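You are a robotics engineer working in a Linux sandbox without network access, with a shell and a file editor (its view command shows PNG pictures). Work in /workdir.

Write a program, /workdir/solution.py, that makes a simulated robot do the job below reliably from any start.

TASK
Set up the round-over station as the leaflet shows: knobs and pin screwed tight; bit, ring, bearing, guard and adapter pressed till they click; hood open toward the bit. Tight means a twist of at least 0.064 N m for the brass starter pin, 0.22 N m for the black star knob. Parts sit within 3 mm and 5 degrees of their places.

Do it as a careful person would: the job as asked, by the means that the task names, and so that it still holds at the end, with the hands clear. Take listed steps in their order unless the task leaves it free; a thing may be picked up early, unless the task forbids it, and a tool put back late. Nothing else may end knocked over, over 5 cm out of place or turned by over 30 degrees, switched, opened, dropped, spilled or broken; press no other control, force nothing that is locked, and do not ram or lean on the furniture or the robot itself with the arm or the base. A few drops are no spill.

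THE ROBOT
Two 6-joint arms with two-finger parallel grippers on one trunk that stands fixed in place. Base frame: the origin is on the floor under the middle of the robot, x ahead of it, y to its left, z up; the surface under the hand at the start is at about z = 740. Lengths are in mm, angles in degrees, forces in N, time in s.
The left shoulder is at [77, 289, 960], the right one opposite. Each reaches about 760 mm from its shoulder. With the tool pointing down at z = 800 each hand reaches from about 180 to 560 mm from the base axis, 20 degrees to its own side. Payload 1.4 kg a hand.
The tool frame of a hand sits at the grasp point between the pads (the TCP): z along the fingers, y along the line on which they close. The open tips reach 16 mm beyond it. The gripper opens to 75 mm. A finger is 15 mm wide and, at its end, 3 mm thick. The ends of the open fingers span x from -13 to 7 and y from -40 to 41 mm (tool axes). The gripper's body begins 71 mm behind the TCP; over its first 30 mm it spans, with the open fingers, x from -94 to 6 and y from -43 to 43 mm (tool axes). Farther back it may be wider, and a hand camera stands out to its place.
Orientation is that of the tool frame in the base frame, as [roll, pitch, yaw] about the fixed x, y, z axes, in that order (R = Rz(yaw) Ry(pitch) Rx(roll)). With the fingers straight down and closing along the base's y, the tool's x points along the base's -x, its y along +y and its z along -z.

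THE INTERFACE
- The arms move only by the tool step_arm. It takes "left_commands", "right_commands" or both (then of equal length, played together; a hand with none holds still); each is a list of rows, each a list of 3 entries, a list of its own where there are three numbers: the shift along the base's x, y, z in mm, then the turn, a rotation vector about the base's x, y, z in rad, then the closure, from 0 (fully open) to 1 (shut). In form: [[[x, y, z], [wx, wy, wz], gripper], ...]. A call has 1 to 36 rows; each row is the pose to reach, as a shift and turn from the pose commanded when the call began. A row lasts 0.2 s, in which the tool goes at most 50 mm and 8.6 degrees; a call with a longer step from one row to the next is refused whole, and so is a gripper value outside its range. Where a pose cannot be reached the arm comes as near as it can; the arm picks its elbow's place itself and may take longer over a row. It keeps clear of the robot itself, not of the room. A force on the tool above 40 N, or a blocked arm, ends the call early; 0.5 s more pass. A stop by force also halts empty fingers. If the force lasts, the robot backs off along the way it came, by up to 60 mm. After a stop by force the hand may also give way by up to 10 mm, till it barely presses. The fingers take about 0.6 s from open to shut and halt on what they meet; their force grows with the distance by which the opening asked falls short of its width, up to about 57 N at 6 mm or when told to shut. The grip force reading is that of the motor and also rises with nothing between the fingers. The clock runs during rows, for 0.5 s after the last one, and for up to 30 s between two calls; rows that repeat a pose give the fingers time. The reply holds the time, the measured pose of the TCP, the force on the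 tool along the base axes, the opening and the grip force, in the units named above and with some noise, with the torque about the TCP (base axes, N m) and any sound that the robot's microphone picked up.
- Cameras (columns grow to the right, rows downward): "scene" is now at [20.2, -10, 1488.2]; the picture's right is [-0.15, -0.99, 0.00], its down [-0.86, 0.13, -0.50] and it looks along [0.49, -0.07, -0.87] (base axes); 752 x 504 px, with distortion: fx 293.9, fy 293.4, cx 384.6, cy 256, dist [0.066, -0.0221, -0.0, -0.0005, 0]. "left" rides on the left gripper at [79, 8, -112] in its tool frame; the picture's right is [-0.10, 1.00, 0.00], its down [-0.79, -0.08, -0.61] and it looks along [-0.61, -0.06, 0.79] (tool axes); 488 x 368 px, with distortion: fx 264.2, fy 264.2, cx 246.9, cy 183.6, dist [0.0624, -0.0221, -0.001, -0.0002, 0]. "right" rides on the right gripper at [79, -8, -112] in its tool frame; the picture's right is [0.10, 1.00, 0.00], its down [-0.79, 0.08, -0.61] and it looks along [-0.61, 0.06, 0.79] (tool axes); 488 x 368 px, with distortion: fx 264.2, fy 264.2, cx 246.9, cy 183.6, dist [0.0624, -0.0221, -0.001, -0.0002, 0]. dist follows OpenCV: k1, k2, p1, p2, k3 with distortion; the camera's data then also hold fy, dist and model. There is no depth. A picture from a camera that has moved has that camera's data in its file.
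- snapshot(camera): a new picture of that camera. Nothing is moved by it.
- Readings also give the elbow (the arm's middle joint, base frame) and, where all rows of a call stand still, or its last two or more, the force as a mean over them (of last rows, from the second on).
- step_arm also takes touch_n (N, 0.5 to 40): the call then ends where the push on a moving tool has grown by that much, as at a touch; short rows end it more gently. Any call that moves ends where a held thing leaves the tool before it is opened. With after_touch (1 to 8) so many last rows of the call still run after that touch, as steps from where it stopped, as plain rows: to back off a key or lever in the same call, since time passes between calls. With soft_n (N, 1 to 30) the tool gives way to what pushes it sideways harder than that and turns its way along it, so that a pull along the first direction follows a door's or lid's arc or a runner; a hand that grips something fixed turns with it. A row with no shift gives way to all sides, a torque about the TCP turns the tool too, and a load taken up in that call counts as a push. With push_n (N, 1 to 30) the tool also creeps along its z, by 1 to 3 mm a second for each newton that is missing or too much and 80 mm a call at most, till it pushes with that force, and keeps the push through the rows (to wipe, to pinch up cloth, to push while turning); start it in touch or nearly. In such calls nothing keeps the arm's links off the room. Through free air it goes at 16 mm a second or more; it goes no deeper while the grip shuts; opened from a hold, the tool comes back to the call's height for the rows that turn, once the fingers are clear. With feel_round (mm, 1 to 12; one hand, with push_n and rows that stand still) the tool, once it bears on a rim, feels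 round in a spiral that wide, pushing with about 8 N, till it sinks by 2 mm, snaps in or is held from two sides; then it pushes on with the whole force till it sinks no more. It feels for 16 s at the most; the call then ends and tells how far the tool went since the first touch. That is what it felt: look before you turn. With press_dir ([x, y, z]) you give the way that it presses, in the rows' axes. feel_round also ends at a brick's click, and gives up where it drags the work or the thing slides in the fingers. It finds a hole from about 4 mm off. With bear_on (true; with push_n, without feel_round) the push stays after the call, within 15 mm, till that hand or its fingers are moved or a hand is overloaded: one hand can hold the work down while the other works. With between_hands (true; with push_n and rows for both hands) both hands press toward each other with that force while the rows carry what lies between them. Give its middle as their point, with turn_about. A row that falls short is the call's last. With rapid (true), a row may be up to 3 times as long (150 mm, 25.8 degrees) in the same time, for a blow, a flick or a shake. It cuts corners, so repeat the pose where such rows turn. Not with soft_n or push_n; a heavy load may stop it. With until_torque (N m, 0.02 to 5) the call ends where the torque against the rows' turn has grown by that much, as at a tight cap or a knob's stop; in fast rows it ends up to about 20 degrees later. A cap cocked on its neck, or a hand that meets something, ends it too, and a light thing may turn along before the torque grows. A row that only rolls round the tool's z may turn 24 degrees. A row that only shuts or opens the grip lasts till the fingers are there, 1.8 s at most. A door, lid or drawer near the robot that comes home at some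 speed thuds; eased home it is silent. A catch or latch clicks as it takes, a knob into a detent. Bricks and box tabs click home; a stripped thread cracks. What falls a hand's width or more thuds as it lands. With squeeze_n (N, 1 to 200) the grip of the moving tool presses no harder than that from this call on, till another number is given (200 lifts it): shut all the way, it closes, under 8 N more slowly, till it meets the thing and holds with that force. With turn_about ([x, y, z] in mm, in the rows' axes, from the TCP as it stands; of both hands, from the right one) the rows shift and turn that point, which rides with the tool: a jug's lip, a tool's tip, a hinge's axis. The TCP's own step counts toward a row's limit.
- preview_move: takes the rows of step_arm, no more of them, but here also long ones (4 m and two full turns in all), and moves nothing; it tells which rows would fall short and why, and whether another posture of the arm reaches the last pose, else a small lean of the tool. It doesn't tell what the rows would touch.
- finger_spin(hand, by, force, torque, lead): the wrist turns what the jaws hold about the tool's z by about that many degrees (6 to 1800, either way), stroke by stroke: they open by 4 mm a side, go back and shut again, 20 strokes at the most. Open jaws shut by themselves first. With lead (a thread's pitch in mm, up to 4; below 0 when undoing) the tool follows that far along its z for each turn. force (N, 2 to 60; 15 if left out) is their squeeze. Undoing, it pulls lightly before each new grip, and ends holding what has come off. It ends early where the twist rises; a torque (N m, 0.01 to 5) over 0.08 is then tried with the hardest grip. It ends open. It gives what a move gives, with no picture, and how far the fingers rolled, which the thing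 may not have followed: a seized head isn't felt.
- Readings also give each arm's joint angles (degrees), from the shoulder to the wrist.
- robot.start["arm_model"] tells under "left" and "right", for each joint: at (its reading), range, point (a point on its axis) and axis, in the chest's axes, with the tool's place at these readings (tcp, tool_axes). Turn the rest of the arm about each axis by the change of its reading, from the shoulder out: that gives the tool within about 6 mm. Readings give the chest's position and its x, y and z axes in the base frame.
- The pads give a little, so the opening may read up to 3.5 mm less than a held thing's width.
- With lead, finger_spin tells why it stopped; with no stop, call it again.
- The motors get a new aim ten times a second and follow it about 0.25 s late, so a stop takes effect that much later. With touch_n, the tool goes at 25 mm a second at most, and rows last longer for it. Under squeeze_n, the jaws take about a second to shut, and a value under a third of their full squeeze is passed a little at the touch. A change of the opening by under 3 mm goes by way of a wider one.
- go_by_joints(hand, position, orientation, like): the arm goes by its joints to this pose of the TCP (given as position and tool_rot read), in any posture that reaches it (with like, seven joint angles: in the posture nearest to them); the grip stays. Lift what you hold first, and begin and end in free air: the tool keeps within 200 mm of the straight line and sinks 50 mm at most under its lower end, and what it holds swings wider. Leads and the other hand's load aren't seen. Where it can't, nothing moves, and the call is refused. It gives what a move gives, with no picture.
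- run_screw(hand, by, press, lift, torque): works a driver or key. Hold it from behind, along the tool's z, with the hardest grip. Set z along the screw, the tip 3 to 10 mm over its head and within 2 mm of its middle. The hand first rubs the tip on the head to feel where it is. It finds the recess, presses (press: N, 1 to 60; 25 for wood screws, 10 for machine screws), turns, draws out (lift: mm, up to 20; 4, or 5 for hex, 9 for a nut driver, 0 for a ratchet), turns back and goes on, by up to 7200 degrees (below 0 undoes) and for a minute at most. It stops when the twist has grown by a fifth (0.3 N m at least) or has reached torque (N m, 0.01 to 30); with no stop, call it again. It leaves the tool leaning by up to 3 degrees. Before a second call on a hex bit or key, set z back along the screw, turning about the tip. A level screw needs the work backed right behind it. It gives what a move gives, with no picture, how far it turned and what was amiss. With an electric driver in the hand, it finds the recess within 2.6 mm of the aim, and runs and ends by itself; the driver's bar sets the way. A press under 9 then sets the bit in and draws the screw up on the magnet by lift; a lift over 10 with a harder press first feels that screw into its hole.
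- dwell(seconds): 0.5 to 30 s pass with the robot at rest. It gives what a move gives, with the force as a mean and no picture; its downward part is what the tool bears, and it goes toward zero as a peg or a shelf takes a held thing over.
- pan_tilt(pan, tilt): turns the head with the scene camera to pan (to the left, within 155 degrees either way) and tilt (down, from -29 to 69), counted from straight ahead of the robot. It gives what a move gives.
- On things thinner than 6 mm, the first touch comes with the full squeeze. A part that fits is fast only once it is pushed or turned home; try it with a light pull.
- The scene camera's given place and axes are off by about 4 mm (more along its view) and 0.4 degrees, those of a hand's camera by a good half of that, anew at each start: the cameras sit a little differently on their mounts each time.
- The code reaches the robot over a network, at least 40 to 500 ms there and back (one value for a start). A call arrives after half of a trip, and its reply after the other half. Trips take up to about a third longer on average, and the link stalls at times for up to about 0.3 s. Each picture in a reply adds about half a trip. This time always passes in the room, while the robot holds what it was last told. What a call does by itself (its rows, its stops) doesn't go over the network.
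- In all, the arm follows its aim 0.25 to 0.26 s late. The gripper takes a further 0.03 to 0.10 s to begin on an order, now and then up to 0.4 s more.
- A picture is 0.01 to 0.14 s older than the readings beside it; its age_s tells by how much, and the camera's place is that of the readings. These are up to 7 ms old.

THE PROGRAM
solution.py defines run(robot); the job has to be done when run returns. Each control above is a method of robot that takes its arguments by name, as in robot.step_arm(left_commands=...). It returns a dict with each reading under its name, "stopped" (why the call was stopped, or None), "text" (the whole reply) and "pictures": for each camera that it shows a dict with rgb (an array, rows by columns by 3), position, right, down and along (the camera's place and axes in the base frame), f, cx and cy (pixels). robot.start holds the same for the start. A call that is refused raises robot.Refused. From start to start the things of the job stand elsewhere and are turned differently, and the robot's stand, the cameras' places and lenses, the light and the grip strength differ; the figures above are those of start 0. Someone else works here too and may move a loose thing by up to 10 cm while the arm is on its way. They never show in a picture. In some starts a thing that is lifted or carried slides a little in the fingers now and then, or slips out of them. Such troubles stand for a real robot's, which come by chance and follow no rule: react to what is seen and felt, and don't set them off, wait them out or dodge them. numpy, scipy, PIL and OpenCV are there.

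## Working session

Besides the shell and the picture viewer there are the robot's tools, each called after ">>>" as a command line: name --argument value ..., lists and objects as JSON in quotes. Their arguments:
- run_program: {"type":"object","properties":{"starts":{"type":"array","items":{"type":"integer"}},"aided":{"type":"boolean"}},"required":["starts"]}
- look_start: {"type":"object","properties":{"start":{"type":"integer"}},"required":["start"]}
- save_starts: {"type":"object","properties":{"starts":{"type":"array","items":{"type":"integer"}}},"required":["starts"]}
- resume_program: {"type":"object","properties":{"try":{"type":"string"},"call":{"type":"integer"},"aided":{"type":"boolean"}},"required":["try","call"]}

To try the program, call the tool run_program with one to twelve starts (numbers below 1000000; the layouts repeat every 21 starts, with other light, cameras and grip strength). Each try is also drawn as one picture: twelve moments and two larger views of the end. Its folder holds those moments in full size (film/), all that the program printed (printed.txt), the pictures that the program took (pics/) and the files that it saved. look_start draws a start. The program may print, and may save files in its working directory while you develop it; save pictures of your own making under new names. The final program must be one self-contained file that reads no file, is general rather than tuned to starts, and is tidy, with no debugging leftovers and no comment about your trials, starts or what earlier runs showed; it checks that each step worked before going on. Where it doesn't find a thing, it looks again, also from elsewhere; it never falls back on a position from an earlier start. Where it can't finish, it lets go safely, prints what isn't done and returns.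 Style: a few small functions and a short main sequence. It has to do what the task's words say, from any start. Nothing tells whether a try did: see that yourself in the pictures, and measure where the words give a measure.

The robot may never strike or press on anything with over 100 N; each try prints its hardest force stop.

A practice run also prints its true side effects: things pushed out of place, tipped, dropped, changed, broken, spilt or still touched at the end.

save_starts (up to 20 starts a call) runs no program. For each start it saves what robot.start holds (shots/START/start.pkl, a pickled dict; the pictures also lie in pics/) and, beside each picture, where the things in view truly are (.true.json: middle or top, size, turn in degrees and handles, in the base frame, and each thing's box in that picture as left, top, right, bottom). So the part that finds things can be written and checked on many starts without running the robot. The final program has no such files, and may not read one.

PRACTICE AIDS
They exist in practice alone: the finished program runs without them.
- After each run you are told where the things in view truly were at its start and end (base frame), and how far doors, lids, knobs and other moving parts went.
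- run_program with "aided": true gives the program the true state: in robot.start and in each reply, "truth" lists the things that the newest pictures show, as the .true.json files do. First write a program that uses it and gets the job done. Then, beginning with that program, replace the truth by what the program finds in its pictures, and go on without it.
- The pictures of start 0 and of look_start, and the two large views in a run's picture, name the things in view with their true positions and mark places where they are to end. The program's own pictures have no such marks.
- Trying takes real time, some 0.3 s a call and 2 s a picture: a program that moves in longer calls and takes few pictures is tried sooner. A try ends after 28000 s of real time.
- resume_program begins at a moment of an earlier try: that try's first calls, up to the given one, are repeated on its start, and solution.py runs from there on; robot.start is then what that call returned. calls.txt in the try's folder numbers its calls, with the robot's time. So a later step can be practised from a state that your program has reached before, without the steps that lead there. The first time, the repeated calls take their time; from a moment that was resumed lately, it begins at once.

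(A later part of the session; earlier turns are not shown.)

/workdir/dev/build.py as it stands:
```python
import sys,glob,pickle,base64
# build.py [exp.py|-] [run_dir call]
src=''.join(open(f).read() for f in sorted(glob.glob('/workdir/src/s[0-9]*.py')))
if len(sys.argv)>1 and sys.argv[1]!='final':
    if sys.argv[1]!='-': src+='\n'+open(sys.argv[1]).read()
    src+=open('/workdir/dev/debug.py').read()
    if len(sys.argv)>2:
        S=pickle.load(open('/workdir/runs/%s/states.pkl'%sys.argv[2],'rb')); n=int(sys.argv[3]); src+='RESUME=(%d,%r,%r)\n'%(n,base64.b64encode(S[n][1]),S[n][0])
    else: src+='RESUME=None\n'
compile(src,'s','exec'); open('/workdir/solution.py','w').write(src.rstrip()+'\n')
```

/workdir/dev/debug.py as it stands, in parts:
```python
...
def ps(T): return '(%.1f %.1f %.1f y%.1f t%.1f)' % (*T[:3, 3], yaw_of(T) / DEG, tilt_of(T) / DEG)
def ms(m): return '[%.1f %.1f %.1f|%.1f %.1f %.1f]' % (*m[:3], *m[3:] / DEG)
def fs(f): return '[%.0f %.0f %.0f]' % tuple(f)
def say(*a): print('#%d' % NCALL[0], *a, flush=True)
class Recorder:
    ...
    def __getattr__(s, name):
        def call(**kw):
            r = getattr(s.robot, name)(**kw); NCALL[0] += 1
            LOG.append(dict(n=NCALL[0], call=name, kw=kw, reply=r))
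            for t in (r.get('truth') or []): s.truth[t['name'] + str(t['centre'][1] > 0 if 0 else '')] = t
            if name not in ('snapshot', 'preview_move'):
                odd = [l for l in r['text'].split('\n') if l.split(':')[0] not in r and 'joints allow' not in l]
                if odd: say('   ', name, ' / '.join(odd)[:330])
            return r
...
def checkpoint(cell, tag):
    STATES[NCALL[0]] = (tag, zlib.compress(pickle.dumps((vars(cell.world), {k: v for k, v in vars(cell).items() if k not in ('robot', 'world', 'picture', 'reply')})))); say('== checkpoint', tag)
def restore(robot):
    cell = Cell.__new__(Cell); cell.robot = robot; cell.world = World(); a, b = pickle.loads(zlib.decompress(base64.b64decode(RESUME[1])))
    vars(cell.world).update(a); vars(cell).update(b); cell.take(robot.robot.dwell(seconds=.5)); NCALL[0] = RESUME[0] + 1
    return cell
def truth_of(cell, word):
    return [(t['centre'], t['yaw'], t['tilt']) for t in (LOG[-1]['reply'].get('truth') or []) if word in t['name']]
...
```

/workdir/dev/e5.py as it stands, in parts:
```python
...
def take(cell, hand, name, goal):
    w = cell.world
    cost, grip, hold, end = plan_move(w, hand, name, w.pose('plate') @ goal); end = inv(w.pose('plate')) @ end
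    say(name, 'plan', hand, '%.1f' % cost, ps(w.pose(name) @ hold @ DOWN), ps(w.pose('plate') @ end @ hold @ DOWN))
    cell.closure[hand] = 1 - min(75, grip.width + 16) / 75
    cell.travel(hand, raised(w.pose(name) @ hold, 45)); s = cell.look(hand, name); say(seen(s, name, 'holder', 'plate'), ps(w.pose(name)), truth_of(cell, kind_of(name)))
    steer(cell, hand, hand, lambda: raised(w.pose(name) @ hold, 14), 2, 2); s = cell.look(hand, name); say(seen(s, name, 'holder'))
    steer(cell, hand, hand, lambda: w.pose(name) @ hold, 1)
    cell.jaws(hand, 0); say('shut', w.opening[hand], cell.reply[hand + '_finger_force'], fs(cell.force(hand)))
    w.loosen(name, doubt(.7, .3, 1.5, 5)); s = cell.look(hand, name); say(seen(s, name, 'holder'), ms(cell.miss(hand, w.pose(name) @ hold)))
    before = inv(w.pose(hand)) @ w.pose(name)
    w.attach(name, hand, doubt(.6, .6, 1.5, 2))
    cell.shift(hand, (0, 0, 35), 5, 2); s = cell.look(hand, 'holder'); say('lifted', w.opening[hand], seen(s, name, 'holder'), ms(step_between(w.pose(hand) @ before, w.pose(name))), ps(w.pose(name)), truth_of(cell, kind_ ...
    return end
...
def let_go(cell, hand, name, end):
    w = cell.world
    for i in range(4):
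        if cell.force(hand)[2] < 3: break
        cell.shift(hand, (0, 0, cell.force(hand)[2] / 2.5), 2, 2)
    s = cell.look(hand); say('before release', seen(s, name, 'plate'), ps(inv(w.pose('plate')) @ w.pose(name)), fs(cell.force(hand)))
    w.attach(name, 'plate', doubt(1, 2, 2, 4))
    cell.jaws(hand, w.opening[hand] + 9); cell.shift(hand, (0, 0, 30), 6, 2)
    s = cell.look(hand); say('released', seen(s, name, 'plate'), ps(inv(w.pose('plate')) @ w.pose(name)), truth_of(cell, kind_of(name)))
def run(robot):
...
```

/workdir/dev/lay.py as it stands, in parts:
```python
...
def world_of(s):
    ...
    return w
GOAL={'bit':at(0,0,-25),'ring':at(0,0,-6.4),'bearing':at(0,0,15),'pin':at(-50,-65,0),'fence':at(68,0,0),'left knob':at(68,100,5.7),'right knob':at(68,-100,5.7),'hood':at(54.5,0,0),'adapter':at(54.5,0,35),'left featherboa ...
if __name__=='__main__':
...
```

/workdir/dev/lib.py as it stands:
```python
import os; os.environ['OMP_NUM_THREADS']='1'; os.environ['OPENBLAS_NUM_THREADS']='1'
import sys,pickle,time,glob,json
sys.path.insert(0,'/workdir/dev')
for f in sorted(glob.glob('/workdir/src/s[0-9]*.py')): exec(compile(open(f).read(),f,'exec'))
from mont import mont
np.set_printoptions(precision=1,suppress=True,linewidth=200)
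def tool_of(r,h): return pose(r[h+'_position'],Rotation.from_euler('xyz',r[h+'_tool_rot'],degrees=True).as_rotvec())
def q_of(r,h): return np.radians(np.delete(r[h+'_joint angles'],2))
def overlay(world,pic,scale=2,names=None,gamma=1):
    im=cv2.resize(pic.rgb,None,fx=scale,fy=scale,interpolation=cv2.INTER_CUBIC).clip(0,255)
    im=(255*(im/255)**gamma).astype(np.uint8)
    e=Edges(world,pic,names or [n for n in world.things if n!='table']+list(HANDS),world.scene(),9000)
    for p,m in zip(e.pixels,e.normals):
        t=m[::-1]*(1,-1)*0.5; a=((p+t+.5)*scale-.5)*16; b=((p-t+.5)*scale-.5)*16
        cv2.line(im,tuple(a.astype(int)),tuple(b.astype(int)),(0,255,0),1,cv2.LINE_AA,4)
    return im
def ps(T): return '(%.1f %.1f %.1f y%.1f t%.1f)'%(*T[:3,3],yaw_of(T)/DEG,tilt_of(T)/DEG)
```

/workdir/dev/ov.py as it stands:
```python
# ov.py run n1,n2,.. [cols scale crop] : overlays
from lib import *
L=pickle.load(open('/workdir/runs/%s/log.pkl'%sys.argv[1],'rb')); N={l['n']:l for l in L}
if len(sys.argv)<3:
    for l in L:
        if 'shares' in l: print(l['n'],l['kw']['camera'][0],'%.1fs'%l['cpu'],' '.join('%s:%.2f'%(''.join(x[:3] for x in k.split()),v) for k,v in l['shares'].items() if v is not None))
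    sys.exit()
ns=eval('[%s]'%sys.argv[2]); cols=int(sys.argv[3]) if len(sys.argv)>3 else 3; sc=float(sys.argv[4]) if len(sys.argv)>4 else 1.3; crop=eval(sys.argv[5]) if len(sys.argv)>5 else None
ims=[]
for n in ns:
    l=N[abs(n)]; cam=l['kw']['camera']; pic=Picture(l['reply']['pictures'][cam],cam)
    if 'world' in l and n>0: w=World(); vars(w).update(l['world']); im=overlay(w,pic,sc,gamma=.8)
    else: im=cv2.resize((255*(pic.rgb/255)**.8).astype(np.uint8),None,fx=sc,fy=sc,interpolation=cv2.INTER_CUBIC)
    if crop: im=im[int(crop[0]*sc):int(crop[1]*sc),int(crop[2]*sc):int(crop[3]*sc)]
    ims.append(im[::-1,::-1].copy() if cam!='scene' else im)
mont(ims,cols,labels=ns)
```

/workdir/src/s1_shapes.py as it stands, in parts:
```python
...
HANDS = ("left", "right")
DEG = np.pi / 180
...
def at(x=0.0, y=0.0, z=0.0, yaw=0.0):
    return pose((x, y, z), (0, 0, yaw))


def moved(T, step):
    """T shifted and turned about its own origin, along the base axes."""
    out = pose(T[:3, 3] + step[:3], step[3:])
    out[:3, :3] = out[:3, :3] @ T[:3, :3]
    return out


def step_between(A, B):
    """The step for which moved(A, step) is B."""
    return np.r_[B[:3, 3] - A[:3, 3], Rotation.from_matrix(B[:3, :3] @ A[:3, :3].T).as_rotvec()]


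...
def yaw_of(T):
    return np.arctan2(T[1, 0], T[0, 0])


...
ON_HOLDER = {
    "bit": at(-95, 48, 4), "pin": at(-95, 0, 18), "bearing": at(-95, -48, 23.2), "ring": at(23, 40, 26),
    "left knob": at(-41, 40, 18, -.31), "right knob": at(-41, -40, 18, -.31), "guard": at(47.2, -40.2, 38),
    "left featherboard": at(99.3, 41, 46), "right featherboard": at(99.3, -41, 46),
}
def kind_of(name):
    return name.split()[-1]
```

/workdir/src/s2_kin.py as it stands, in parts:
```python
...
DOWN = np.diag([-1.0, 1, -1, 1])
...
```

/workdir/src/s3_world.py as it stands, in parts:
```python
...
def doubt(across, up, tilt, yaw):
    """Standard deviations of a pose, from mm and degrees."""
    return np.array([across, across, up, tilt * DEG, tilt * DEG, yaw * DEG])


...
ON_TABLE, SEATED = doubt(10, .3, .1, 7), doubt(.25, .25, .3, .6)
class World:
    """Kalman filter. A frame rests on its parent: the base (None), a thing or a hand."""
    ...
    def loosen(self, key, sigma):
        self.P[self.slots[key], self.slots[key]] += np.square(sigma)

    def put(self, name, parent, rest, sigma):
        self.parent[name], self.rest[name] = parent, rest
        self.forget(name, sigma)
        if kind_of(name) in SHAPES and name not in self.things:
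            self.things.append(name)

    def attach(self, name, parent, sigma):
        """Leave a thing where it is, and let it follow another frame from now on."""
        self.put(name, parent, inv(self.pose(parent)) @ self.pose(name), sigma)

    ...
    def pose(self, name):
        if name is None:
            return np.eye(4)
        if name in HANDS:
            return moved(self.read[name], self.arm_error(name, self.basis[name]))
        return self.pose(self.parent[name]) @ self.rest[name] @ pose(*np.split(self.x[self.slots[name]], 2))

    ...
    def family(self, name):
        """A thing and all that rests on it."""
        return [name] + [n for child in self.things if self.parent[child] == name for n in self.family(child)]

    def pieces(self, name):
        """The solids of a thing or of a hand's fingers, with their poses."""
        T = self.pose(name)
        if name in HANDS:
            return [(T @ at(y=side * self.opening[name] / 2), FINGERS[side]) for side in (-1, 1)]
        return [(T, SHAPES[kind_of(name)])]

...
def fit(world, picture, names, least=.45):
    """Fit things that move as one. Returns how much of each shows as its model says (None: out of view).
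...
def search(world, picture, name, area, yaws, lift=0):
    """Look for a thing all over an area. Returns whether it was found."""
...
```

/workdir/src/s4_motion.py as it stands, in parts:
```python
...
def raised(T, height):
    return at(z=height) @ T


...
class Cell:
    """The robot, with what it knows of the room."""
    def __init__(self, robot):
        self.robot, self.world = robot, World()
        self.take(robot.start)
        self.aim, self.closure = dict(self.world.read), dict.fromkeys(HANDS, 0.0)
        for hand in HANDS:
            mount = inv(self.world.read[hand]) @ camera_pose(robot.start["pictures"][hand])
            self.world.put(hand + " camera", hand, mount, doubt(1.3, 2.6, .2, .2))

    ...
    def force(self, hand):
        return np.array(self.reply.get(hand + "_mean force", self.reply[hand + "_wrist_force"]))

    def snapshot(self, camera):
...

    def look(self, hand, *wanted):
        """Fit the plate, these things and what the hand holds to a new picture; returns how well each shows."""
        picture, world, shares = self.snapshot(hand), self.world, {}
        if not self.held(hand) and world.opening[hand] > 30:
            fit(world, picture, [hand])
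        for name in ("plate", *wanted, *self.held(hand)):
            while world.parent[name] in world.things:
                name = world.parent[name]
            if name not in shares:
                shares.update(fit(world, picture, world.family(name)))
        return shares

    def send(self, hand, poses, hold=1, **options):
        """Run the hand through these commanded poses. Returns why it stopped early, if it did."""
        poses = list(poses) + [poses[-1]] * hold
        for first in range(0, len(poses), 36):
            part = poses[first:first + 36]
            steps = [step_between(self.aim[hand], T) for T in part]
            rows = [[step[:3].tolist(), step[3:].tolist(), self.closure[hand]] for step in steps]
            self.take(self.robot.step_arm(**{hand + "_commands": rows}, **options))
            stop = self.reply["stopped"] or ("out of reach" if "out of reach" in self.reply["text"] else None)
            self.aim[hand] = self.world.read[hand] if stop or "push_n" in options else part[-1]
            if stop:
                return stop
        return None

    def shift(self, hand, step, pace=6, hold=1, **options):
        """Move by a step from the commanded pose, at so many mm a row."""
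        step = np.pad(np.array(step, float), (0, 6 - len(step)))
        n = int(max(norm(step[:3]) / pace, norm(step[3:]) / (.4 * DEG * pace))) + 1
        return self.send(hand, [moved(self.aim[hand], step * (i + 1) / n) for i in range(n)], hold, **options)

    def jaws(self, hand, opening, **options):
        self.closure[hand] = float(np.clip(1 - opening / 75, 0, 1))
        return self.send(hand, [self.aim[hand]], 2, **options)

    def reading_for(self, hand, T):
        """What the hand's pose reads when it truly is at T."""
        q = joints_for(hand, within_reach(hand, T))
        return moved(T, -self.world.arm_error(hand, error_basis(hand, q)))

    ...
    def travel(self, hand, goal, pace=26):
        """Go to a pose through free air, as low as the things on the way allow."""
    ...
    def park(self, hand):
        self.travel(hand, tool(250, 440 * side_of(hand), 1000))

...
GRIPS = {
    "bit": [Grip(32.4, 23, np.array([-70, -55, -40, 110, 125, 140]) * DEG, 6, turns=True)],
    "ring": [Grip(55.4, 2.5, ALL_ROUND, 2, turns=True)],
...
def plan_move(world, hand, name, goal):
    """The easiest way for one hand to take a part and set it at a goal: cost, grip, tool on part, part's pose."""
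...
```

```bash
cd /workdir/dev; python3 - <<'E'
import re
p='/workdir/dev/debug.py'; s=open(p).read()
s=s.replace("""                if odd: say(""","""                odd += [k + ' ' + str(r[k]) for k in ('heard', 'stopped') if r.get(k)]
                if odd: say(""")
open(p,'w').write(s)
p='/workdir/src/s4_motion.py'; s=open(p).read()
old=s[s.index("    def look(self"):s.index("    def send(self")]
new='''    def look(self, hand, *wanted):
        """Fit the plate, these things and what the hand holds to a new picture; returns how well each shows."""
        picture, world, shares = self.snapshot(hand), self.world, {}
        held = self.held(hand)
        if not held and world.opening[hand] > 30:
            fit(world, picture, [hand])
        apart = [name for first in (*held, *wanted) for name in world.family(first)]
        for first in ("plate", *map(world.root, wanted), *held, *wanted):
            names = [name for name in world.family(first) if name not in shares and (first in apart or name not in apart)]
            if names:
                shares.update(fit(world, picture, names))
        return shares

'''
s=s.replace(old,new)
s=s.replace('''            stop = self.reply["stopped"]''','''            self.sounds += self.reply.get("heard") or ""
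            stop = self.reply["stopped"]''')
s=s.replace("self.robot, self.world = robot, World()","self.robot, self.world, self.sounds = robot, World(), \"\"")
open(p,'w').write(s)
p='/workdir/src/s3_world.py'; s=open(p).read()
s=s.replace('''    def pieces(self, name):''','''    def root(self, name):
        return self.root(self.parent[name]) if self.parent[name] in self.things else name

    def pieces(self, name):''')
open(p,'w').write(s)
E
cat > e6.py <<'E'


def degrees(a, b, gap): return np.arange(a, b + .1, gap) * DEG
WHERE = {"plate": ((330, 600, -250, 150), degrees(-20, 20, 5), 39.8), "leaflet": ((560, 850, -400, 200), degrees(-21, 21, 3), 0),
         "holder": ((300, 650, 0, 460), degrees(-45, 45, 5), 0), "fence": ((280, 700, -580, -150), degrees(50, 130, 4), 0),
         "adapter": ((220, 720, -520, 100), [0], 0), "hood": ((200, 680, -520, 100), degrees(-45, 45, 15), 0)}
SEATS = {"bit": ("plate", at(0, 0, -33.6), 22), "ring": ("plate", at(0, 0, -1.5), 1.5), "bearing": ("bit", at(0, 0, 40.3), 9.1),
         "pin": ("plate", at(-50, -65, 0), 8.5), "fence": ("plate", at(68, 0, 0), 15.5), "left knob": ("plate", at(68, 100, 5.7), 9.8),
         "right knob": ("plate", at(68, -100, 5.7), 9.8), "hood": ("fence", at(-13.5, 0, 0), 6), "adapter": ("hood", at(0, 0, 35.1), 19),
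         "left featherboard": ("fence", at(-50.8, 92, 49.9), 9), "right featherboard": ("fence", at(-50.8, -92, 49.9), 9), "guard": ("fence", at(-50.8, 0, 49.9), 9)}
def survey(cell):
    for hand in HANDS: cell.park(hand)
    cell.take(cell.robot.pan_tilt(pan=0, tilt=60))
    picture = cell.snapshot("scene")
    for name, where in WHERE.items():
        cell.world.put(name, None, at(), ON_TABLE)
        if name == "holder":
            for part, T in ON_HOLDER.items(): cell.world.put(part, name, T, SEATED)
        search(cell.world, picture, name, *where); say(name, ps(cell.world.pose(name)), truth_of(cell, name))
def seen(shares, *names): return ' '.join('%s %s' % (n, 'None' if shares.get(n) is None else '%.2f' % shares[n]) for n in names)
def nudge(cell, hand, name, step, pace=4, **options):
    now = cell.world.pose(name)
    return cell.shift(hand, step_between(cell.world.pose(hand), moved(now, step) @ inv(now) @ cell.world.pose(hand)), pace, 2, **options)
def lower(cell, hand, name, goal, stop, free=0, most=5, tag=''):
    """down to `stop` over the goal; in steps of 2 mm below `free`"""
    for i in range(40):
        miss = cell.miss(name, goal()); left = -miss[2] - stop
        if left < .8 or cell.force(hand)[2] > most: break
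        stride = min(left, max(2, .6 * (-miss[2] - max(free, stop))))
        step = miss * (.9 if norm(miss[:2]) > 3 else .6); step[2] = -stride
        nudge(cell, hand, name, step, max(1.1, stride / 3)); say('  lower', ms(-cell.miss(name, goal())), fs(cell.force(hand)))
def take(cell, name, hands=HANDS):
    w = cell.world; base, seat, entry = SEATS[name]
    (cost, grip, hold, end), hand = min(((plan_move(w, h, name, w.pose(base) @ seat), h) for h in hands), key=lambda r: r[0][0]); end = inv(w.pose(base)) @ end
    say(name, 'plan', hand, '%.1f' % cost, ps(w.pose(name) @ hold @ DOWN), ps(w.pose(base) @ end @ hold @ DOWN))
    other = HANDS[hand == 'left']
    if w.pose(other)[2, 3] < 980: cell.park(other)
    cell.closure[hand] = 1 - min(75, grip.width + 16) / 75
    cell.travel(hand, raised(w.pose(name) @ hold, 45)); s = cell.look(hand, name); say(seen(s, name, 'holder', 'plate'), ps(w.pose(name)), truth_of(cell, kind_of(name)))
    G = lambda: w.pose(name) @ hold
    lower(cell, hand, hand, G, 20); s = cell.look(hand, name); say(seen(s, name, 'holder'))
    lower(cell, hand, hand, G, 0)
    cell.jaws(hand, 0); say('shut', w.opening[hand], cell.reply[hand + '_finger_force'], fs(cell.force(hand)))
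    w.loosen(name, doubt(.7, .3, 1.5, 5)); s = cell.look(hand, name); say(seen(s, name, 'holder'), ms(cell.miss(hand, G())))
    before = inv(w.pose(hand)) @ w.pose(name)
    w.attach(name, hand, doubt(.6, .6, 1.5, 2))
    cell.shift(hand, (0, 0, 35), 5, 2); s = cell.look(hand, 'holder'); say('lifted', w.opening[hand], fs(cell.force(hand)), seen(s, name, 'holder'), ms(step_between(w.pose(hand) @ before, w.pose(name))), ps(w.pose(name)), truth_of(cell, kind_of(name)))
    cell.job = hand, end, hold
def approach(cell, name):
    w = cell.world; base, seat, entry = SEATS[name]; hand, end, hold = cell.job; G = lambda: w.pose(base) @ end
    cell.travel(hand, raised(G(), entry + 28) @ inv(w.pose(name)) @ w.pose(hand), 20)
    for h in (28, 10):
        if h < 28: lower(cell, hand, name, G, entry + h)
        s = cell.look(hand); say(h, seen(s, name, base), ms(-cell.miss(name, G())), ps(w.pose(name)), truth_of(cell, kind_of(name)))
def insert(cell, name, most=5, stop=-3):
    w = cell.world; base, seat, entry = SEATS[name]; hand, end, hold = cell.job; G = lambda: w.pose(base) @ end
    lower(cell, hand, name, G, stop, entry + 2, most)
def let_go(cell, name):
    w = cell.world; base, seat, entry = SEATS[name]; hand, end, hold = cell.job
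    if cell.force(hand)[2] > 5: cell.shift(hand, (0, 0, (cell.force(hand)[2] - 3) / 2), 3, 2)
    s = cell.look(hand); say('before release', seen(s, name, base), ps(inv(w.pose(base)) @ w.pose(name)), fs(cell.force(hand)))
    w.attach(name, base, doubt(1, 2, 2, 4))
    cell.jaws(hand, w.opening[hand] + 9); cell.shift(hand, (0, 0, 30), 6, 2)
    s = cell.look(hand, name); say('released', seen(s, name, base), ps(inv(w.pose(base)) @ w.pose(name)), truth_of(cell, kind_of(name)))
def press_ring(cell):
    w = cell.world; hand, end, hold = cell.job; hold = raised(hold, 6.4 - 2.5); G = lambda: w.pose('plate') @ raised(end, -4.9) @ hold
    cell.jaws(hand, 43); lower(cell, hand, hand, G, -5, 4, 30); cell.shift(hand, (0, 0, 40), 6, 2); w.loosen('ring', doubt(.5, 1, 1, 1))
    s = cell.look(hand, 'ring'); say('pressed', seen(s, 'ring', 'plate'), ps(inv(w.pose('plate')) @ w.pose('ring')), truth_of(cell, 'ring'))
def run(robot):
    cell = Cell(robot); survey(cell); checkpoint(cell, 'survey'); w = cell.world
    for name in ('bit', 'ring', 'bearing', 'pin'):
        take(cell, name); approach(cell, name); checkpoint(cell, 'over ' + name)
        insert(cell, name, *{'ring': (5, -1), 'pin': (5, -3)}.get(name, (25, -3)))
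        if name == 'pin': break
        let_go(cell, name)
        if name == 'ring': press_ring(cell)
        checkpoint(cell, name)
    s = cell.look(cell.job[0]); say(seen(s, name, 'plate'), ps(inv(w.pose('plate')) @ w.pose(name)), truth_of(cell, kind_of(name))); checkpoint(cell, 'pin in')
E
python3 build.py e6.py
```

```text
(no output)
```

>>> run_program --starts '[19]' --aided true

```text
start 19: the program ran to its end; ended at 9 s after 4 calls; force stops 0; side effects: none; picture: runs/009_start19/film.png
truly, at the start (base frame, mm): aluminium fence middle [497.0, -361.0, 769.0], turned -7.0 degrees; grey dust hood middle [314.0, -195.0, 767.0], turned -54.0 degrees; yellow featherboard middle [526.0, 247.0, 786.0], turned -92.0 degrees; yellow featherboard middle [522.0, 166.0, 786.0], turned -92.0 degrees; yellow round-over bit middle [336.0, 262.0, 769.0], turned -92.0 degrees; red insert ring middle [454.0, 249.0, 769.0], turned -92.0 degrees; guide bearing middle [332.0, 166.0, 767.0], turned -92.0 degrees; brass starter pin middle [334.0, 214.0, 769.0], turned -92.0 degrees; orange bit guard middle [452.0, 169.0, 777.0], turned -92.0 degrees; blue hose adapter middle [473.0, -251.0, 762.0], turned -107.0 degrees; black star knob middle [390.0, 252.0, 786.0], turned -92.0 degrees; black star knob middle [387.0, 172.0, 786.0], turned -92.0 degrees; red slat middle [513.0, 440.0, 760.0], turned 0.0 degrees; brown slat middle [513.0, 407.0, 760.0], turned 0.0 degrees; cream slat middle [513.0, 473.0, 760.0], turned 0.0 degrees; brown slat middle [513.0, 506.0, 760.0], turned 0.0 degrees
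truly, at the end (base frame, mm): aluminium fence middle [497.0, -361.0, 769.0], turned -7.0 degrees; grey dust hood middle [314.0, -195.0, 767.0], turned -54.0 degrees; yellow featherboard middle [526.0, 247.0, 786.0], turned -92.0 degrees; yellow featherboard middle [522.0, 166.0, 786.0], turned -92.0 degrees; yellow round-over bit middle [336.0, 262.0, 769.0], turned -92.0 degrees; red insert ring middle [454.0, 249.0, 769.0], turned -92.0 degrees; guide bearing middle [332.0, 166.0, 767.0], turned -92.0 degrees; brass starter pin middle [334.0, 214.0, 769.0], turned -92.0 degrees; orange bit guard middle [452.0, 169.0, 777.0], turned -92.0 degrees; blue hose adapter middle [473.0, -251.0, 762.0], turned -107.0 degrees; black star knob middle [390.0, 252.0, 786.0], turned -92.0 degrees; black star knob middle [387.0, 172.0, 786.0], turned -92.0 degrees; red slat middle [513.0, 440.0, 760.0], turned 0.0 degrees; cream slat middle [513.0, 473.0, 760.0], turned 0.0 degrees; brown slat middle [513.0, 407.0, 760.0], turned 0.0 degrees; brown slat middle [513.0, 506.0, 760.0], turned 0.0 degrees
#4 plate (437.8 -37.7 779.8 y-0.2 t0.0) []
#4 leaflet (615.4 -71.2 740.0 y-1.3 t0.0) []
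#4 holder (428.1 205.4 739.9 y-2.6 t0.0) []
#4 fence (495.2 -348.4 740.0 y82.5 t0.0) [([497.0, -361.0, 769.0], -7.0, 0)]
#4 adapter (468.6 -255.7 740.0 y-0.1 t0.0) [([473.0, -251.0, 762.0], -107.0, 0)]
#4 hood (310.0 -199.4 740.0 y38.4 t0.0) [([314.0, -195.0, 767.0], -54.0, 0)]
#4 == checkpoint survey
Traceback (most recent call last):
  File "solution.py", line 1058, in run
    try: _run(Recorder(robot))
         ~~~~^^^^^^^^^^^^^^^^^
  File "solution.py", line 1011, in run
    take(cell, name); approach(cell, name); checkpoint(cell, 'over ' + name)
    ~~~~^^^^^^^^^^^^
  File "solution.py", line 973, in take
    (cost, grip, hold, end), hand = min(((plan_move(w, h, name, w.pose(base) @ seat), h) for h in hands), key=lambda r: r[0][0]); end = inv(w.pose(base)) @ end
    ^^^^^^^^^^^^^^^^^^^^^^^
ValueError: not enough values to unpack (expected 4, got 1)
Traceback (most recent call last):
  File "solution.py", line 1058, in run
    try: _run(Recorder(robot))
         ~~~~^^^^^^^^^^^^^^^^^
  File "solution.py", line 1011, in run
    take(cell, name); approach(cell, name); checkpoint(cell, 'over ' + name)
    ~~~~^^^^^^^^^^^^
  File "solution.py", line 973, in take
    (cost, grip, hold, end), hand = min(((plan_move(w, h, name, w.pose(base) @ seat), h) for h in hands), key=lambda r: r[0][0]); end = inv(w.pose(base)) @ end
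    ^^^^^^^^^^^^^^^^^^^^^^^
ValueError: not enough values to unpack (expected 4, got 1)
```

```bash
cd /workdir/dev; sed -i 's/Grip(32.4, 23, np.array(\[-70, -55, -40, 110, 125, 140\]) \* DEG, 6, turns=True)/Grip(32.4, 27.5, np.array([-70, -55, -40, 110, 125, 140]) * DEG, 4, turns=True)/' ../src/s4_motion.py; python3 - <<'E'
import sys; sys.path.insert(0,'/workdir/dev')
from lay import *
w=world_of(19); print(plan_move(w,'left','bit',w.pose('plate')@at(0,0,-33.6))[0])
E
python3 build.py e6.py
```

```text
5.505207627529307
```

>>> run_program --starts '[19]' --aided true

```text
start 19: the program ran to its end; ended at 363 s after 174 calls; force stops 0; side effects: starter pin is still touched; picture: runs/010_start19/film.png
truly, at the start (base frame, mm): aluminium fence middle [497.0, -361.0, 769.0], turned -7.0 degrees; grey dust hood middle [314.0, -195.0, 767.0], turned -54.0 degrees; yellow featherboard middle [526.0, 247.0, 786.0], turned -92.0 degrees; yellow featherboard middle [522.0, 166.0, 786.0], turned -92.0 degrees; yellow round-over bit middle [336.0, 262.0, 769.0], turned -92.0 degrees; red insert ring middle [454.0, 249.0, 769.0], turned -92.0 degrees; guide bearing middle [332.0, 166.0, 767.0], turned -92.0 degrees; brass starter pin middle [334.0, 214.0, 769.0], turned -92.0 degrees; orange bit guard middle [452.0, 169.0, 777.0], turned -92.0 degrees; blue hose adapter middle [473.0, -251.0, 762.0], turned -107.0 degrees; black star knob middle [390.0, 252.0, 786.0], turned -92.0 degrees; black star knob middle [387.0, 172.0, 786.0], turned -92.0 degrees; red slat middle [513.0, 440.0, 760.0], turned 0.0 degrees; brown slat middle [513.0, 407.0, 760.0], turned 0.0 degrees; cream slat middle [513.0, 473.0, 760.0], turned 0.0 degrees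; brown slat middle [513.0, 506.0, 760.0], turned 0.0 degrees
truly, at the end (base frame, mm): aluminium fence middle [497.0, -361.0, 769.0], turned -7.0 degrees; grey dust hood middle [314.0, -195.0, 767.0], turned -54.0 degrees; yellow featherboard middle [526.0, 247.0, 786.0], turned -92.0 degrees; yellow round-over bit middle [440.0, -30.0, 771.0], turned -89.0 degrees; red insert ring middle [440.0, -30.0, 776.0], turned -125.0 degrees; guide bearing middle [440.0, -30.0, 791.0], turned -140.0 degrees; brass starter pin middle [390.0, -95.0, 797.0], turned -126.0 degrees; orange bit guard middle [452.0, 169.0, 777.0], turned -92.0 degrees; blue hose adapter middle [473.0, -251.0, 762.0], turned -107.0 degrees; leaflet middle [706.0, -65.0, 873.0], turned -90.0 degrees; drilled bit holder middle [430.0, 210.0, 763.0], turned -92.0 degrees
0.1 -0.1 -0.1] [0 0 0]
#132   lower [-0.2 0.2 5.0|-0.1 -0.1 -0.1] [1 -1 0]
#133   lower [0.2 0.5 4.1|0.2 0.3 -0.0] [-2 2 -0]
#134     step_arm heard snap
#134   lower [0.1 -0.1 -0.7|-0.0 -0.0 -0.1] [2 -1 1]
#135   lower [0.1 -0.0 -1.2|0.1 0.1 -0.1] [-3 3 -3]
#136   lower [-0.2 0.1 -1.7|0.3 0.2 -0.1] [-1 2 2]
#137   lower [0.5 0.7 -1.9|0.2 0.2 -0.0] [2 -1 6]
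#138   lower [-0.5 -0.1 -2.0|-0.2 -0.1 -0.2] [2 -1 7]
#139   lower [-0.3 0.3 -2.1|-0.2 -0.1 -0.1] [2 -1 8]
#140   lower [-0.4 0.0 -2.7|-0.2 -0.1 -0.2] [-1 2 5]
#142 before release bearing 0.95 bit 0.50 (-0.3 0.2 38.6 y-48.2 t0.3) [-2 4 3]
#145 released bearing 0.97 bit 0.53 (-0.1 0.6 39.1 y-48.2 t1.1) [([440.0, -30.0, 791.0], -140.0, 0)]
#145 == checkpoint bearing
#145 pin plan left 2.2 (330.9 216.2 787.8 y-14.8 t15.0) (384.8 -91.7 809.5 y-48.5 t15.0)
#147 pin 0.98 holder 0.75 plate 0.93 (335.4 215.0 758.0 y-2.9 t0.0) [([334.0, 214.0, 769.0], -92.0, 0)]
#148   lower [0.4 -0.4 31.6|0.1 -0.2 0.1] [0 0 1]
#149   lower [0.0 0.5 24.0|0.1 0.0 0.2] [-0 0 1]
#150   lower [0.1 -0.3 22.1|0.0 -0.1 -0.0] [-0 -0 1]
#151   lower [0.2 0.8 20.0|0.1 0.0 0.1] [-0 0 1]
#152 pin 0.96 holder 0.76
#153   lower [-0.6 0.2 8.1|0.1 -0.0 -0.1] [-0 0 1]
#154   lower [-0.9 0.8 2.1|0.1 0.3 0.1] [-0 1 1]
#155   lower [-0.9 0.4 0.6|0.1 0.5 -0.0] [-1 0 1]
#156 shut 12.8 55.2 [-0 -0 -0]
#157 pin 0.94 holder 0.75 [1.1 -0.5 -0.3|0.1 0.2 0.0]
#159 lifted 12.8 [-0 -0 -1] pin 0.79 holder 0.73 [0.0 0.1 -0.0|-0.2 -0.1 0.0] (337.6 214.5 789.7 y-2.8 t0.3) [([337.0, 214.0, 801.0], -92.0, 0)]
#161 28 pin 0.86 plate 0.89 [-1.7 1.0 37.9|0.1 0.2 0.3] (386.1 -93.9 817.6 y-36.2 t0.3) [([388.0, -94.0, 829.0], -126.0, 1)]
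#162   lower [0.3 -0.7 26.8|0.0 0.2 0.3] [-0 0 -0]
#163   lower [-0.1 1.1 20.6|0.2 0.2 -0.1] [1 -1 0]
#164   lower [-0.6 1.2 15.6|0.2 0.2 -0.1] [2 -1 -1]
#165 10 pin 0.86 plate 0.86 [-2.0 2.0 14.3|0.3 0.4 -0.2] (386.0 -93.2 794.0 y-36.7 t0.5) [([387.0, -93.0, 805.0], -126.0, 0)]
#165 == checkpoint over pin
#166   lower [0.1 -1.6 14.9|-0.2 -0.1 -0.3] [1 -0 -0]
#167   lower [0.3 -1.2 12.3|-0.3 -0.2 -0.3] [-1 1 -0]
#168   lower [0.6 -1.0 12.3|-0.3 -0.2 -0.2] [-0 -0 -0]
#169   lower [2.2 -1.4 9.9|-0.2 -0.1 -0.1] [-2 2 -1]
#170   lower [1.6 -0.5 6.7|-0.2 -0.4 -0.0] [3 -3 4]
#171   lower [0.8 -1.2 6.4|-0.4 -0.4 -0.2] [2 -2 5]
#172   lower [1.3 -0.4 5.7|-0.2 -0.2 0.1] [-2 3 2]
#173   lower [1.1 -0.3 5.6|-0.2 -0.2 0.1] [1 -1 8]
#174 pin 0.78 plate 0.78 (-49.0 -64.9 5.6 y-36.0 t0.2) [([390.0, -95.0, 797.0], -126.0, 0)]
#174 == checkpoint pin in
```

```bash
cd /workdir; sed -n '8,140p' runs/010_start19/printed.txt | cut -c1-190 | sed 's/  */ /g'
```

```text
#4 bit plan left 5.5 (330.5 263.2 788.2 y-42.6 t15.0) (432.4 -29.2 790.4 y-40.2 t15.0)
#6 bit 0.81 holder 0.68 plate 0.79 (335.4 260.5 744.0 y-2.6 t0.1) [([336.0, 262.0, 769.0], -92.0, 0), ([452.0, 169.0, 777.0], -92.0, 0), ([430.0, 210.0, 763.0], -92.0, 0)]
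#7 lower [0.6 -0.6 31.1|0.4 -0.3 -0.8] [-1 0 0]
#8 lower [0.2 -0.4 24.6|-0.2 0.1 -0.5] [0 -0 1]
#9 lower [-0.7 -0.8 21.8|-0.1 -0.1 -0.5] [1 0 0]
#10 lower [-0.8 -0.3 20.0|-0.1 0.2 -0.3] [-1 -0 0]
#11 bit 0.84 holder 0.62
#12 lower [2.0 -0.8 8.7|-0.2 -0.2 -0.4] [0 0 1]
#13 lower [0.8 -0.9 3.4|-0.3 -0.1 0.1] [-0 -0 1]
#14 lower [-0.6 -0.6 1.3|-0.2 -0.1 0.2] [0 0 1]
#15 lower [-1.2 -0.6 -0.7|-0.1 0.2 0.1] [-1 -0 0]
#16 shut 30.7 55.2 [-1 -0 2]
#17 bit 0.87 holder 0.73 [0.8 -0.8 0.9|0.6 -0.0 -0.4]
#19 lifted 30.7 [0 -0 -2] bit 0.93 holder 0.69 [0.1 -0.0 0.1|0.0 -0.1 -0.0] (336.7 260.9 777.8 y-2.9 t0.8) [([338.0, 262.0, 803.0], -92.0, 1), ([452.0, 169.0, 777.0], -92.0, 0), ([430.0, 210
#21 28 bit 0.89 plate 0.89 [3.9 4.1 46.5|0.8 0.3 -0.0] (440.8 -26.0 792.6 y-0.4 t0.8) [([443.0, -26.0, 818.0], -90.0, 0), ([452.0, 169.0, 777.0], -92.0, 0), ([430.0, 210.0, 763.0], -92.0, 0)
#22 lower [-0.4 2.7 33.6|0.7 0.2 -0.0] [2 -1 -1]
#23 lower [-0.4 1.0 31.5|0.4 0.1 -0.1] [2 -1 -1]
#24 10 bit 0.83 plate 0.76 [-1.3 2.0 30.4|0.4 0.0 -0.2] (435.1 -28.7 776.5 y-0.4 t0.4) [([438.0, -28.0, 801.0], -90.0, 0), ([452.0, 169.0, 777.0], -92.0, 0), ([430.0, 210.0, 763.0], -92.0, 0
#24 == checkpoint over bit
#25 lower [1.4 0.5 30.2|0.1 -0.3 -0.1] [0 -0 -0]
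#26 lower [0.8 0.9 26.6|-0.0 -0.3 0.1] [1 -1 -0]
#27 lower [1.0 0.0 25.9|-0.0 -0.3 0.1] [-1 1 -1]
#28 lower [0.1 -0.0 23.1|-0.1 -0.4 0.1] [0 -0 -0]
#29 lower [1.6 -1.6 20.6|-0.2 -0.2 0.0] [-3 2 -0]
#30 lower [0.3 -0.4 19.5|0.0 -0.1 0.0] [1 -1 1]
#31 lower [0.2 -0.4 17.5|0.0 -0.1 0.0] [1 0 0]
#32 lower [0.0 -0.1 16.5|0.0 -0.1 0.0] [0 -0 0]
#33 lower [0.9 0.9 15.0|-0.1 -0.0 0.2] [0 0 0]
#34 lower [0.3 0.2 12.6|-0.1 -0.1 0.1] [0 0 0]
#35 lower [1.1 -0.3 10.1|-0.0 0.0 0.1] [-2 2 -0]
#36 lower [0.2 -0.1 8.0|0.1 0.1 0.0] [-1 1 0]
#37 lower [0.1 -0.2 6.6|0.1 0.1 0.0] [0 0 -0]
#38 lower [0.2 -0.1 3.4|-0.1 -0.0 0.0] [1 -1 -0]
#39 lower [0.2 0.1 2.5|-0.1 -0.0 0.1] [1 -0 -0]
#40 lower [-0.1 -0.3 0.7|-0.1 -0.0 0.0] [-1 1 2]
#41 step_arm heard snap
#41 lower [0.4 -0.0 -0.7|-0.1 -0.1 0.0] [1 0 3]
#42 lower [0.7 0.2 -1.0|-0.1 -0.2 0.0] [-0 1 6]
#43 lower [0.5 0.3 -1.5|-0.1 -0.0 0.0] [-2 2 8]
#44 lower [0.2 0.1 -1.8|0.1 -0.0 0.0] [-3 3 10]
#45 lower [-0.1 -0.0 -1.6|-0.0 0.0 -0.1] [-2 3 11]
#46 lower [0.0 0.5 -2.0|-0.0 0.0 0.0] [0 1 16]
#47 lower [0.3 0.6 -2.4|-0.0 0.0 0.0] [-2 2 15]
#49 before release bit 0.92 plate 0.82 (0.6 -0.3 -33.8 y-0.0 t0.1) [-1 1 9]
#52 released bit 0.94 plate 0.41 (0.7 -0.7 -31.3 y-0.3 t0.7) [([440.0, -30.0, 771.0], -89.0, 0), ([452.0, 169.0, 777.0], -92.0, 0), ([430.0, 210.0, 763.0], -92.0, 0)]
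#52 == checkpoint bit
#52 ring plan left 3.9 (449.9 248.7 785.0 y-2.6 t10.0) (434.6 -28.7 797.4 y-36.3 t10.0)
#54 ring 0.70 holder 0.86 plate 0.85 (453.5 249.9 765.9 y-2.7 t0.1) [([454.0, 249.0, 769.0], -92.0, 0), ([332.0, 166.0, 767.0], -92.0, 0)]
#55 lower [-0.7 -0.3 30.0|-0.3 -0.0 -0.0] [-1 -0 0]
#56 lower [-0.2 0.4 23.8|-0.1 0.1 0.1] [-0 -0 0]
#57 lower [0.4 -0.1 22.0|-0.1 0.1 0.0] [-1 -0 1]
#58 lower [0.3 0.2 18.9|0.2 -0.2 -0.0] [-0 0 1]
#59 ring 0.74 holder 0.87
#60 lower [-0.3 0.4 8.1|0.2 -0.0 0.1] [-0 0 1]
#61 lower [0.6 0.7 4.2|0.2 -0.1 0.1] [-0 0 0]
#62 lower [0.3 0.8 1.6|0.1 -0.1 0.1] [0 0 1]
#63 lower [0.2 0.9 0.7|0.1 -0.1 0.1] [-0 0 1]
#64 shut 54.6 54.7 [-0 -0 3]
#65 ring 0.76 holder 0.92 [0.3 -0.3 -0.2|0.9 0.4 -0.1]
#67 lifted 54.6 [0 0 -1] ring 0.85 holder 0.86 [0.1 0.1 0.1|0.0 0.2 0.0] (453.7 250.4 795.2 y-2.7 t1.4) [([453.0, 251.0, 799.0], -92.0, 1), ([332.0, 166.0, 767.0], -92.0, 0)]
#69 28 ring 0.88 plate 0.85 [-0.1 1.5 33.5|0.3 -0.4 -0.0] (437.6 -28.2 811.8 y-36.4 t0.5) [([439.0, -28.0, 815.0], -126.0, 1), ([332.0, 166.0, 767.0], -92.0, 0)]
#70 lower [0.1 0.4 18.0|0.3 -0.1 -0.0] [-1 -0 -0]
#71 lower [0.2 -0.8 15.4|-0.0 0.0 -0.1] [-1 1 1]
#72 lower [-0.2 0.1 12.7|0.0 0.1 0.0] [0 -0 1]
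#73 lower [0.3 0.5 10.8|-0.0 0.2 0.0] [-0 0 1]
#74 10 ring 0.82 plate 0.73 [-0.9 0.8 10.7|-0.0 0.2 -0.1] (436.7 -28.9 788.9 y-36.5 t0.2) [([438.0, -30.0, 792.0], -126.0, 1), ([332.0, 166.0, 767.0], -92.0, 0)]
#74 == checkpoint over ring
#75 lower [-0.6 0.3 6.8|0.1 0.3 -0.1] [-2 2 -0]
#76 lower [-0.7 -0.7 3.0|-0.0 0.0 -0.2] [0 -0 -0]
#77 lower [0.1 -0.4 1.5|-0.3 -0.2 -0.1] [3 -1 3]
#78 lower [0.2 -1.1 0.7|-0.3 -0.2 -0.1] [2 -1 3]
#79 lower [1.3 -0.4 -1.0|-0.2 -0.1 0.1] [-3 2 1]
#80 before release ring 0.76 plate 0.79 (0.8 0.1 -2.6 y-36.0 t0.2) [-3 2 1]
#83 released ring 0.67 plate 0.65 (0.7 1.0 -3.8 y-36.0 t1.0) [([440.0, -30.0, 778.0], -125.0, 0), ([332.0, 166.0, 767.0], -92.0, 0)]
#85 lower [-1.5 0.1 17.2|-0.6 0.5 0.4] [-2 2 -0]
#86 lower [-0.7 -0.3 10.3|-0.5 0.3 0.2] [-0 0 1]
#87 lower [-0.0 0.4 6.8|-0.2 -0.1 0.1] [-0 0 1]
#88 lower [-0.2 0.5 4.4|0.0 -0.0 -0.0] [-1 2 0]
#89 lower [0.0 0.6 2.7|0.1 0.1 0.1] [-2 2 0]
#90 lower [0.2 0.1 0.8|0.1 0.1 -0.0] [-2 2 2]
#91 step_arm heard snap
#91 lower [-0.0 0.1 0.0|0.1 0.1 -0.0] [1 -1 6]
#92 lower [-0.1 0.1 -0.5|0.2 0.1 0.0] [-3 2 6]
#93 lower [-0.1 0.6 -0.9|0.2 0.1 0.0] [1 -0 11]
#94 lower [-0.5 0.4 -1.4|0.2 0.1 0.0] [-1 1 11]
#95 lower [-0.5 0.3 -1.7|0.2 0.1 0.0] [0 0 14]
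#96 lower [-0.4 0.8 -2.0|-0.2 -0.4 -0.0] [1 -0 17]
#97 lower [-0.3 0.5 -2.5|0.2 0.2 -0.0] [-3 3 17]
#98 lower [-0.4 0.4 -2.7|0.2 0.3 -0.0] [-1 1 20]
#99 lower [-0.4 0.6 -3.3|0.1 -0.0 0.0] [-0 1 24]
#100 lower [-0.6 0.6 -3.7|0.1 -0.0 0.0] [-1 1 25]
#101 lower [-0.8 0.5 -4.1|0.3 0.2 0.0] [-3 3 26]
#102 lower [-0.2 1.0 -4.0|0.1 0.1 0.1] [-3 2 27]
#103 lower [-0.5 0.8 -4.3|0.1 0.1 -0.0] [-2 2 27]
#105 pressed ring 0.62 plate 0.71 (0.0 0.8 -5.0 y-36.0 t1.1) [([440.0, -30.0, 776.0], -125.0, 0), ([332.0, 166.0, 767.0], -92.0, 0)]
#105 == checkpoint ring
#105 bearing plan left 2.9 (329.3 166.4 780.4 y9.3 t10.0) (436.0 -29.1 805.9 y-36.7 t9.7)
#107 bearing 0.73 holder 0.60 plate 0.89 (333.0 166.7 763.2 y-2.8 t0.0) [([332.0, 166.0, 767.0], -92.0, 0)]
#108 lower [-1.2 -1.4 31.3|-0.2 0.2 -0.2] [-0 0 1]
#109 lower [0.1 -1.4 24.1|-0.0 0.2 -0.2] [-0 -0 1]
#110 lower [-0.3 -0.1 22.2|0.1 0.1 0.0] [0 -0 0]
#111 lower [-0.4 0.3 20.3|-0.1 -0.3 0.1] [-0 -1 1]
#112 bearing 0.65 holder 0.60
#113 lower [0.3 0.6 7.7|-0.0 -0.2 0.1] [-0 0 1]
#114 lower [-0.2 0.7 3.8|-0.0 -0.2 0.0] [0 -0 1]
#115 lower [-0.1 0.2 1.4|0.1 -0.1 -0.0] [-1 1 0]
#116 lower [-0.3 1.0 0.1|0.2 0.1 0.2] [-1 0 0]
#117 shut 17.2 54.9 [-1 0 1]
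#118 bearing 0.62 holder 0.65 [-0.1 -1.0 0.9|-0.3 -0.2 -0.2]
#120 lifted 17.2 [0 -0 -1] bearing 0.78 holder 0.66 [-0.2 0.5 -0.1|-0.3 -0.4 -0.0] (334.4 166.9 795.8 y-2.8 t0.6) [([334.0, 167.0, 800.0], -93.0, 0)]
#122 28 bearing 0.79 bit 0.38 [1.7 0.8 37.7|-0.1 -0.6 0.6] (440.9 -30.8 826.0 y-48.3 t0.6) [([442.0, -30.0, 830.0], -139.0, 2)]
#123 lower [-0.3 1.1 28.5|0.2 0.3 0.2] [0 -0 0]
#124 lower [-0.9 0.4 20.6|0.1 0.3 0.1] [1 -1 0]
#125 lower [-0.8 0.5 16.3|0.1 0.2 0.1] [3 -2 -1]
#126 10 bearing 0.81 bit 0.50 [-1.1 1.3 15.3|0.1 0.2 -0.0] (438.2 -30.4 803.6 y-48.8 t0.8) [([439.0, -29.0, 807.0], -139.0, 2)]
#126 == checkpoint over bearing
#127 lower [-0.0 0.1 15.3|-0.1 -0.1 -0.0] [-1 1 -0]
#128 lower [-0.1 0.3 13.0|-0.1 -0.1 -0.0] [1 -1 0]
#129 lower [0.5 -0.2 12.2|-0.2 -0.1 -0.0] [0 -0 0]
#130 lower [0.3 -0.8 10.9|-0.1 -0.2 -0.0] [-3 2 -0]
#131 lower [-0.2 -0.8 8.5|-0.1 -0.1 -0.1] [0 0 0]
#132 lower [-0.2 0.2 5.0|-0.1 -0.1 -0.1] [1 -1 0]
#133 lower [0.2 0.5 4.1|0.2 0.3 -0.0] [-2 2 -0]
#134 step_arm heard snap
#134 lower [0.1 -0.1 -0.7|-0.0 -0.0 -0.1] [2 -1 1]
#135 lower [0.1 -0.0 -1.2|0.1 0.1 -0.1] [-3 3 -3]
#136 lower [-0.2 0.1 -1.7|0.3 0.2 -0.1] [-1 2 2]
#137 lower [0.5 0.7 -1.9|0.2 0.2 -0.0] [2 -1 6]
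#138 lower [-0.5 -0.1 -2.0|-0.2 -0.1 -0.2] [2 -1 7]
#139 lower [-0.3 0.3 -2.1|-0.2 -0.1 -0.1] [2 -1 8]
#140 lower [-0.4 0.0 -2.7|-0.2 -0.1 -0.2] [-1 2 5]
#142 before release bearing 0.95 bit 0.50 (-0.3 0.2 38.6 y-48.2 t0.3) [-2 4 3]
#145 released bearing 0.97 bit 0.53 (-0.1 0.6 39.1 y-48.2 t1.1) [([440.0, -30.0, 791.0], -140.0, 0)]
```

```bash
cd /workdir/dev; python3 ov.py 010_start19 52,105,126,174 2 1.6 0,260,80,440; python3 - <<'E'
s=open('/workdir/dev/e6.py').read()
s=s[:s.index('def run(robot)')]
open('/workdir/dev/e6h.py','w').write(s)
open('/workdir/dev/e7.py','w').write(s+'''
def tq(cell, hand): return '<%.2f %.2f %.2f>' % tuple(cell.reply[hand + '_wrist_torque'])
def run(robot):
    cell = restore(robot); w = cell.world; name = 'pin'; hand, end, hold = cell.job
    axis = w.pose('plate') @ at(-50, -65, 0); hold = inv(w.pose(name)) @ w.pose(hand)
    rel = inv(axis) @ w.pose(name); yaw = yaw_of(rel); z = rel[2, 3]; own = yaw_of(hold @ DOWN); say('yaw', yaw / DEG, own / DEG)
    def sweep(a, b, z0, z1, hold_rows=2, **kw):
        n = int(abs(b - a) / (7 * DEG)) + 1
        return cell.send(hand, [cell.reading_for(hand, axis @ at(z=z0 + (z1 - z0) * k / n, yaw=a + (b - a) * k / n) @ hold) for k in range(1, n + 1)], hold_rows, **kw)
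    def now(): return inv(axis) @ w.pose(hand) @ inv(hold)
    lo, hi = -110 * DEG - own, 10 * DEG - own
    for stroke in range(7):
        while yaw > lo + .01:
            nxt = max(lo, yaw - 40 * DEG); z = now()[2, 3]
            sweep(yaw, nxt, z - 3.5, z - 3.5); yaw = nxt; say(stroke, 'turn', ps(now()), 'lag %.1f' % (yaw_of(inv(cell.aim[hand] @ DOWN) @ w.read[hand] @ DOWN) / DEG), fs(cell.force(hand)), tq(cell, hand))
        s = cell.look(hand); say(seen(s, name, 'plate'), ps(inv(axis) @ w.pose(name)), truth_of(cell, name))
        w.attach(name, 'plate', doubt(.5, .5, 1, 1)); z = now()[2, 3]
        cell.jaws(hand, 24); sweep(yaw, hi, z, z, 3); yaw = hi
        s = cell.look(hand, name); say('open', seen(s, name, 'plate'), ps(inv(axis) @ w.pose(name)), ps(now()), truth_of(cell, name), fs(cell.force(hand)), tq(cell, hand))
        cell.jaws(hand, 0); w.attach(name, hand, doubt(.5, .5, 1, 1)); checkpoint(cell, 'stroke')
''')
E
python3 build.py e7.py 010_start19 174
```

```text
(no output)
```

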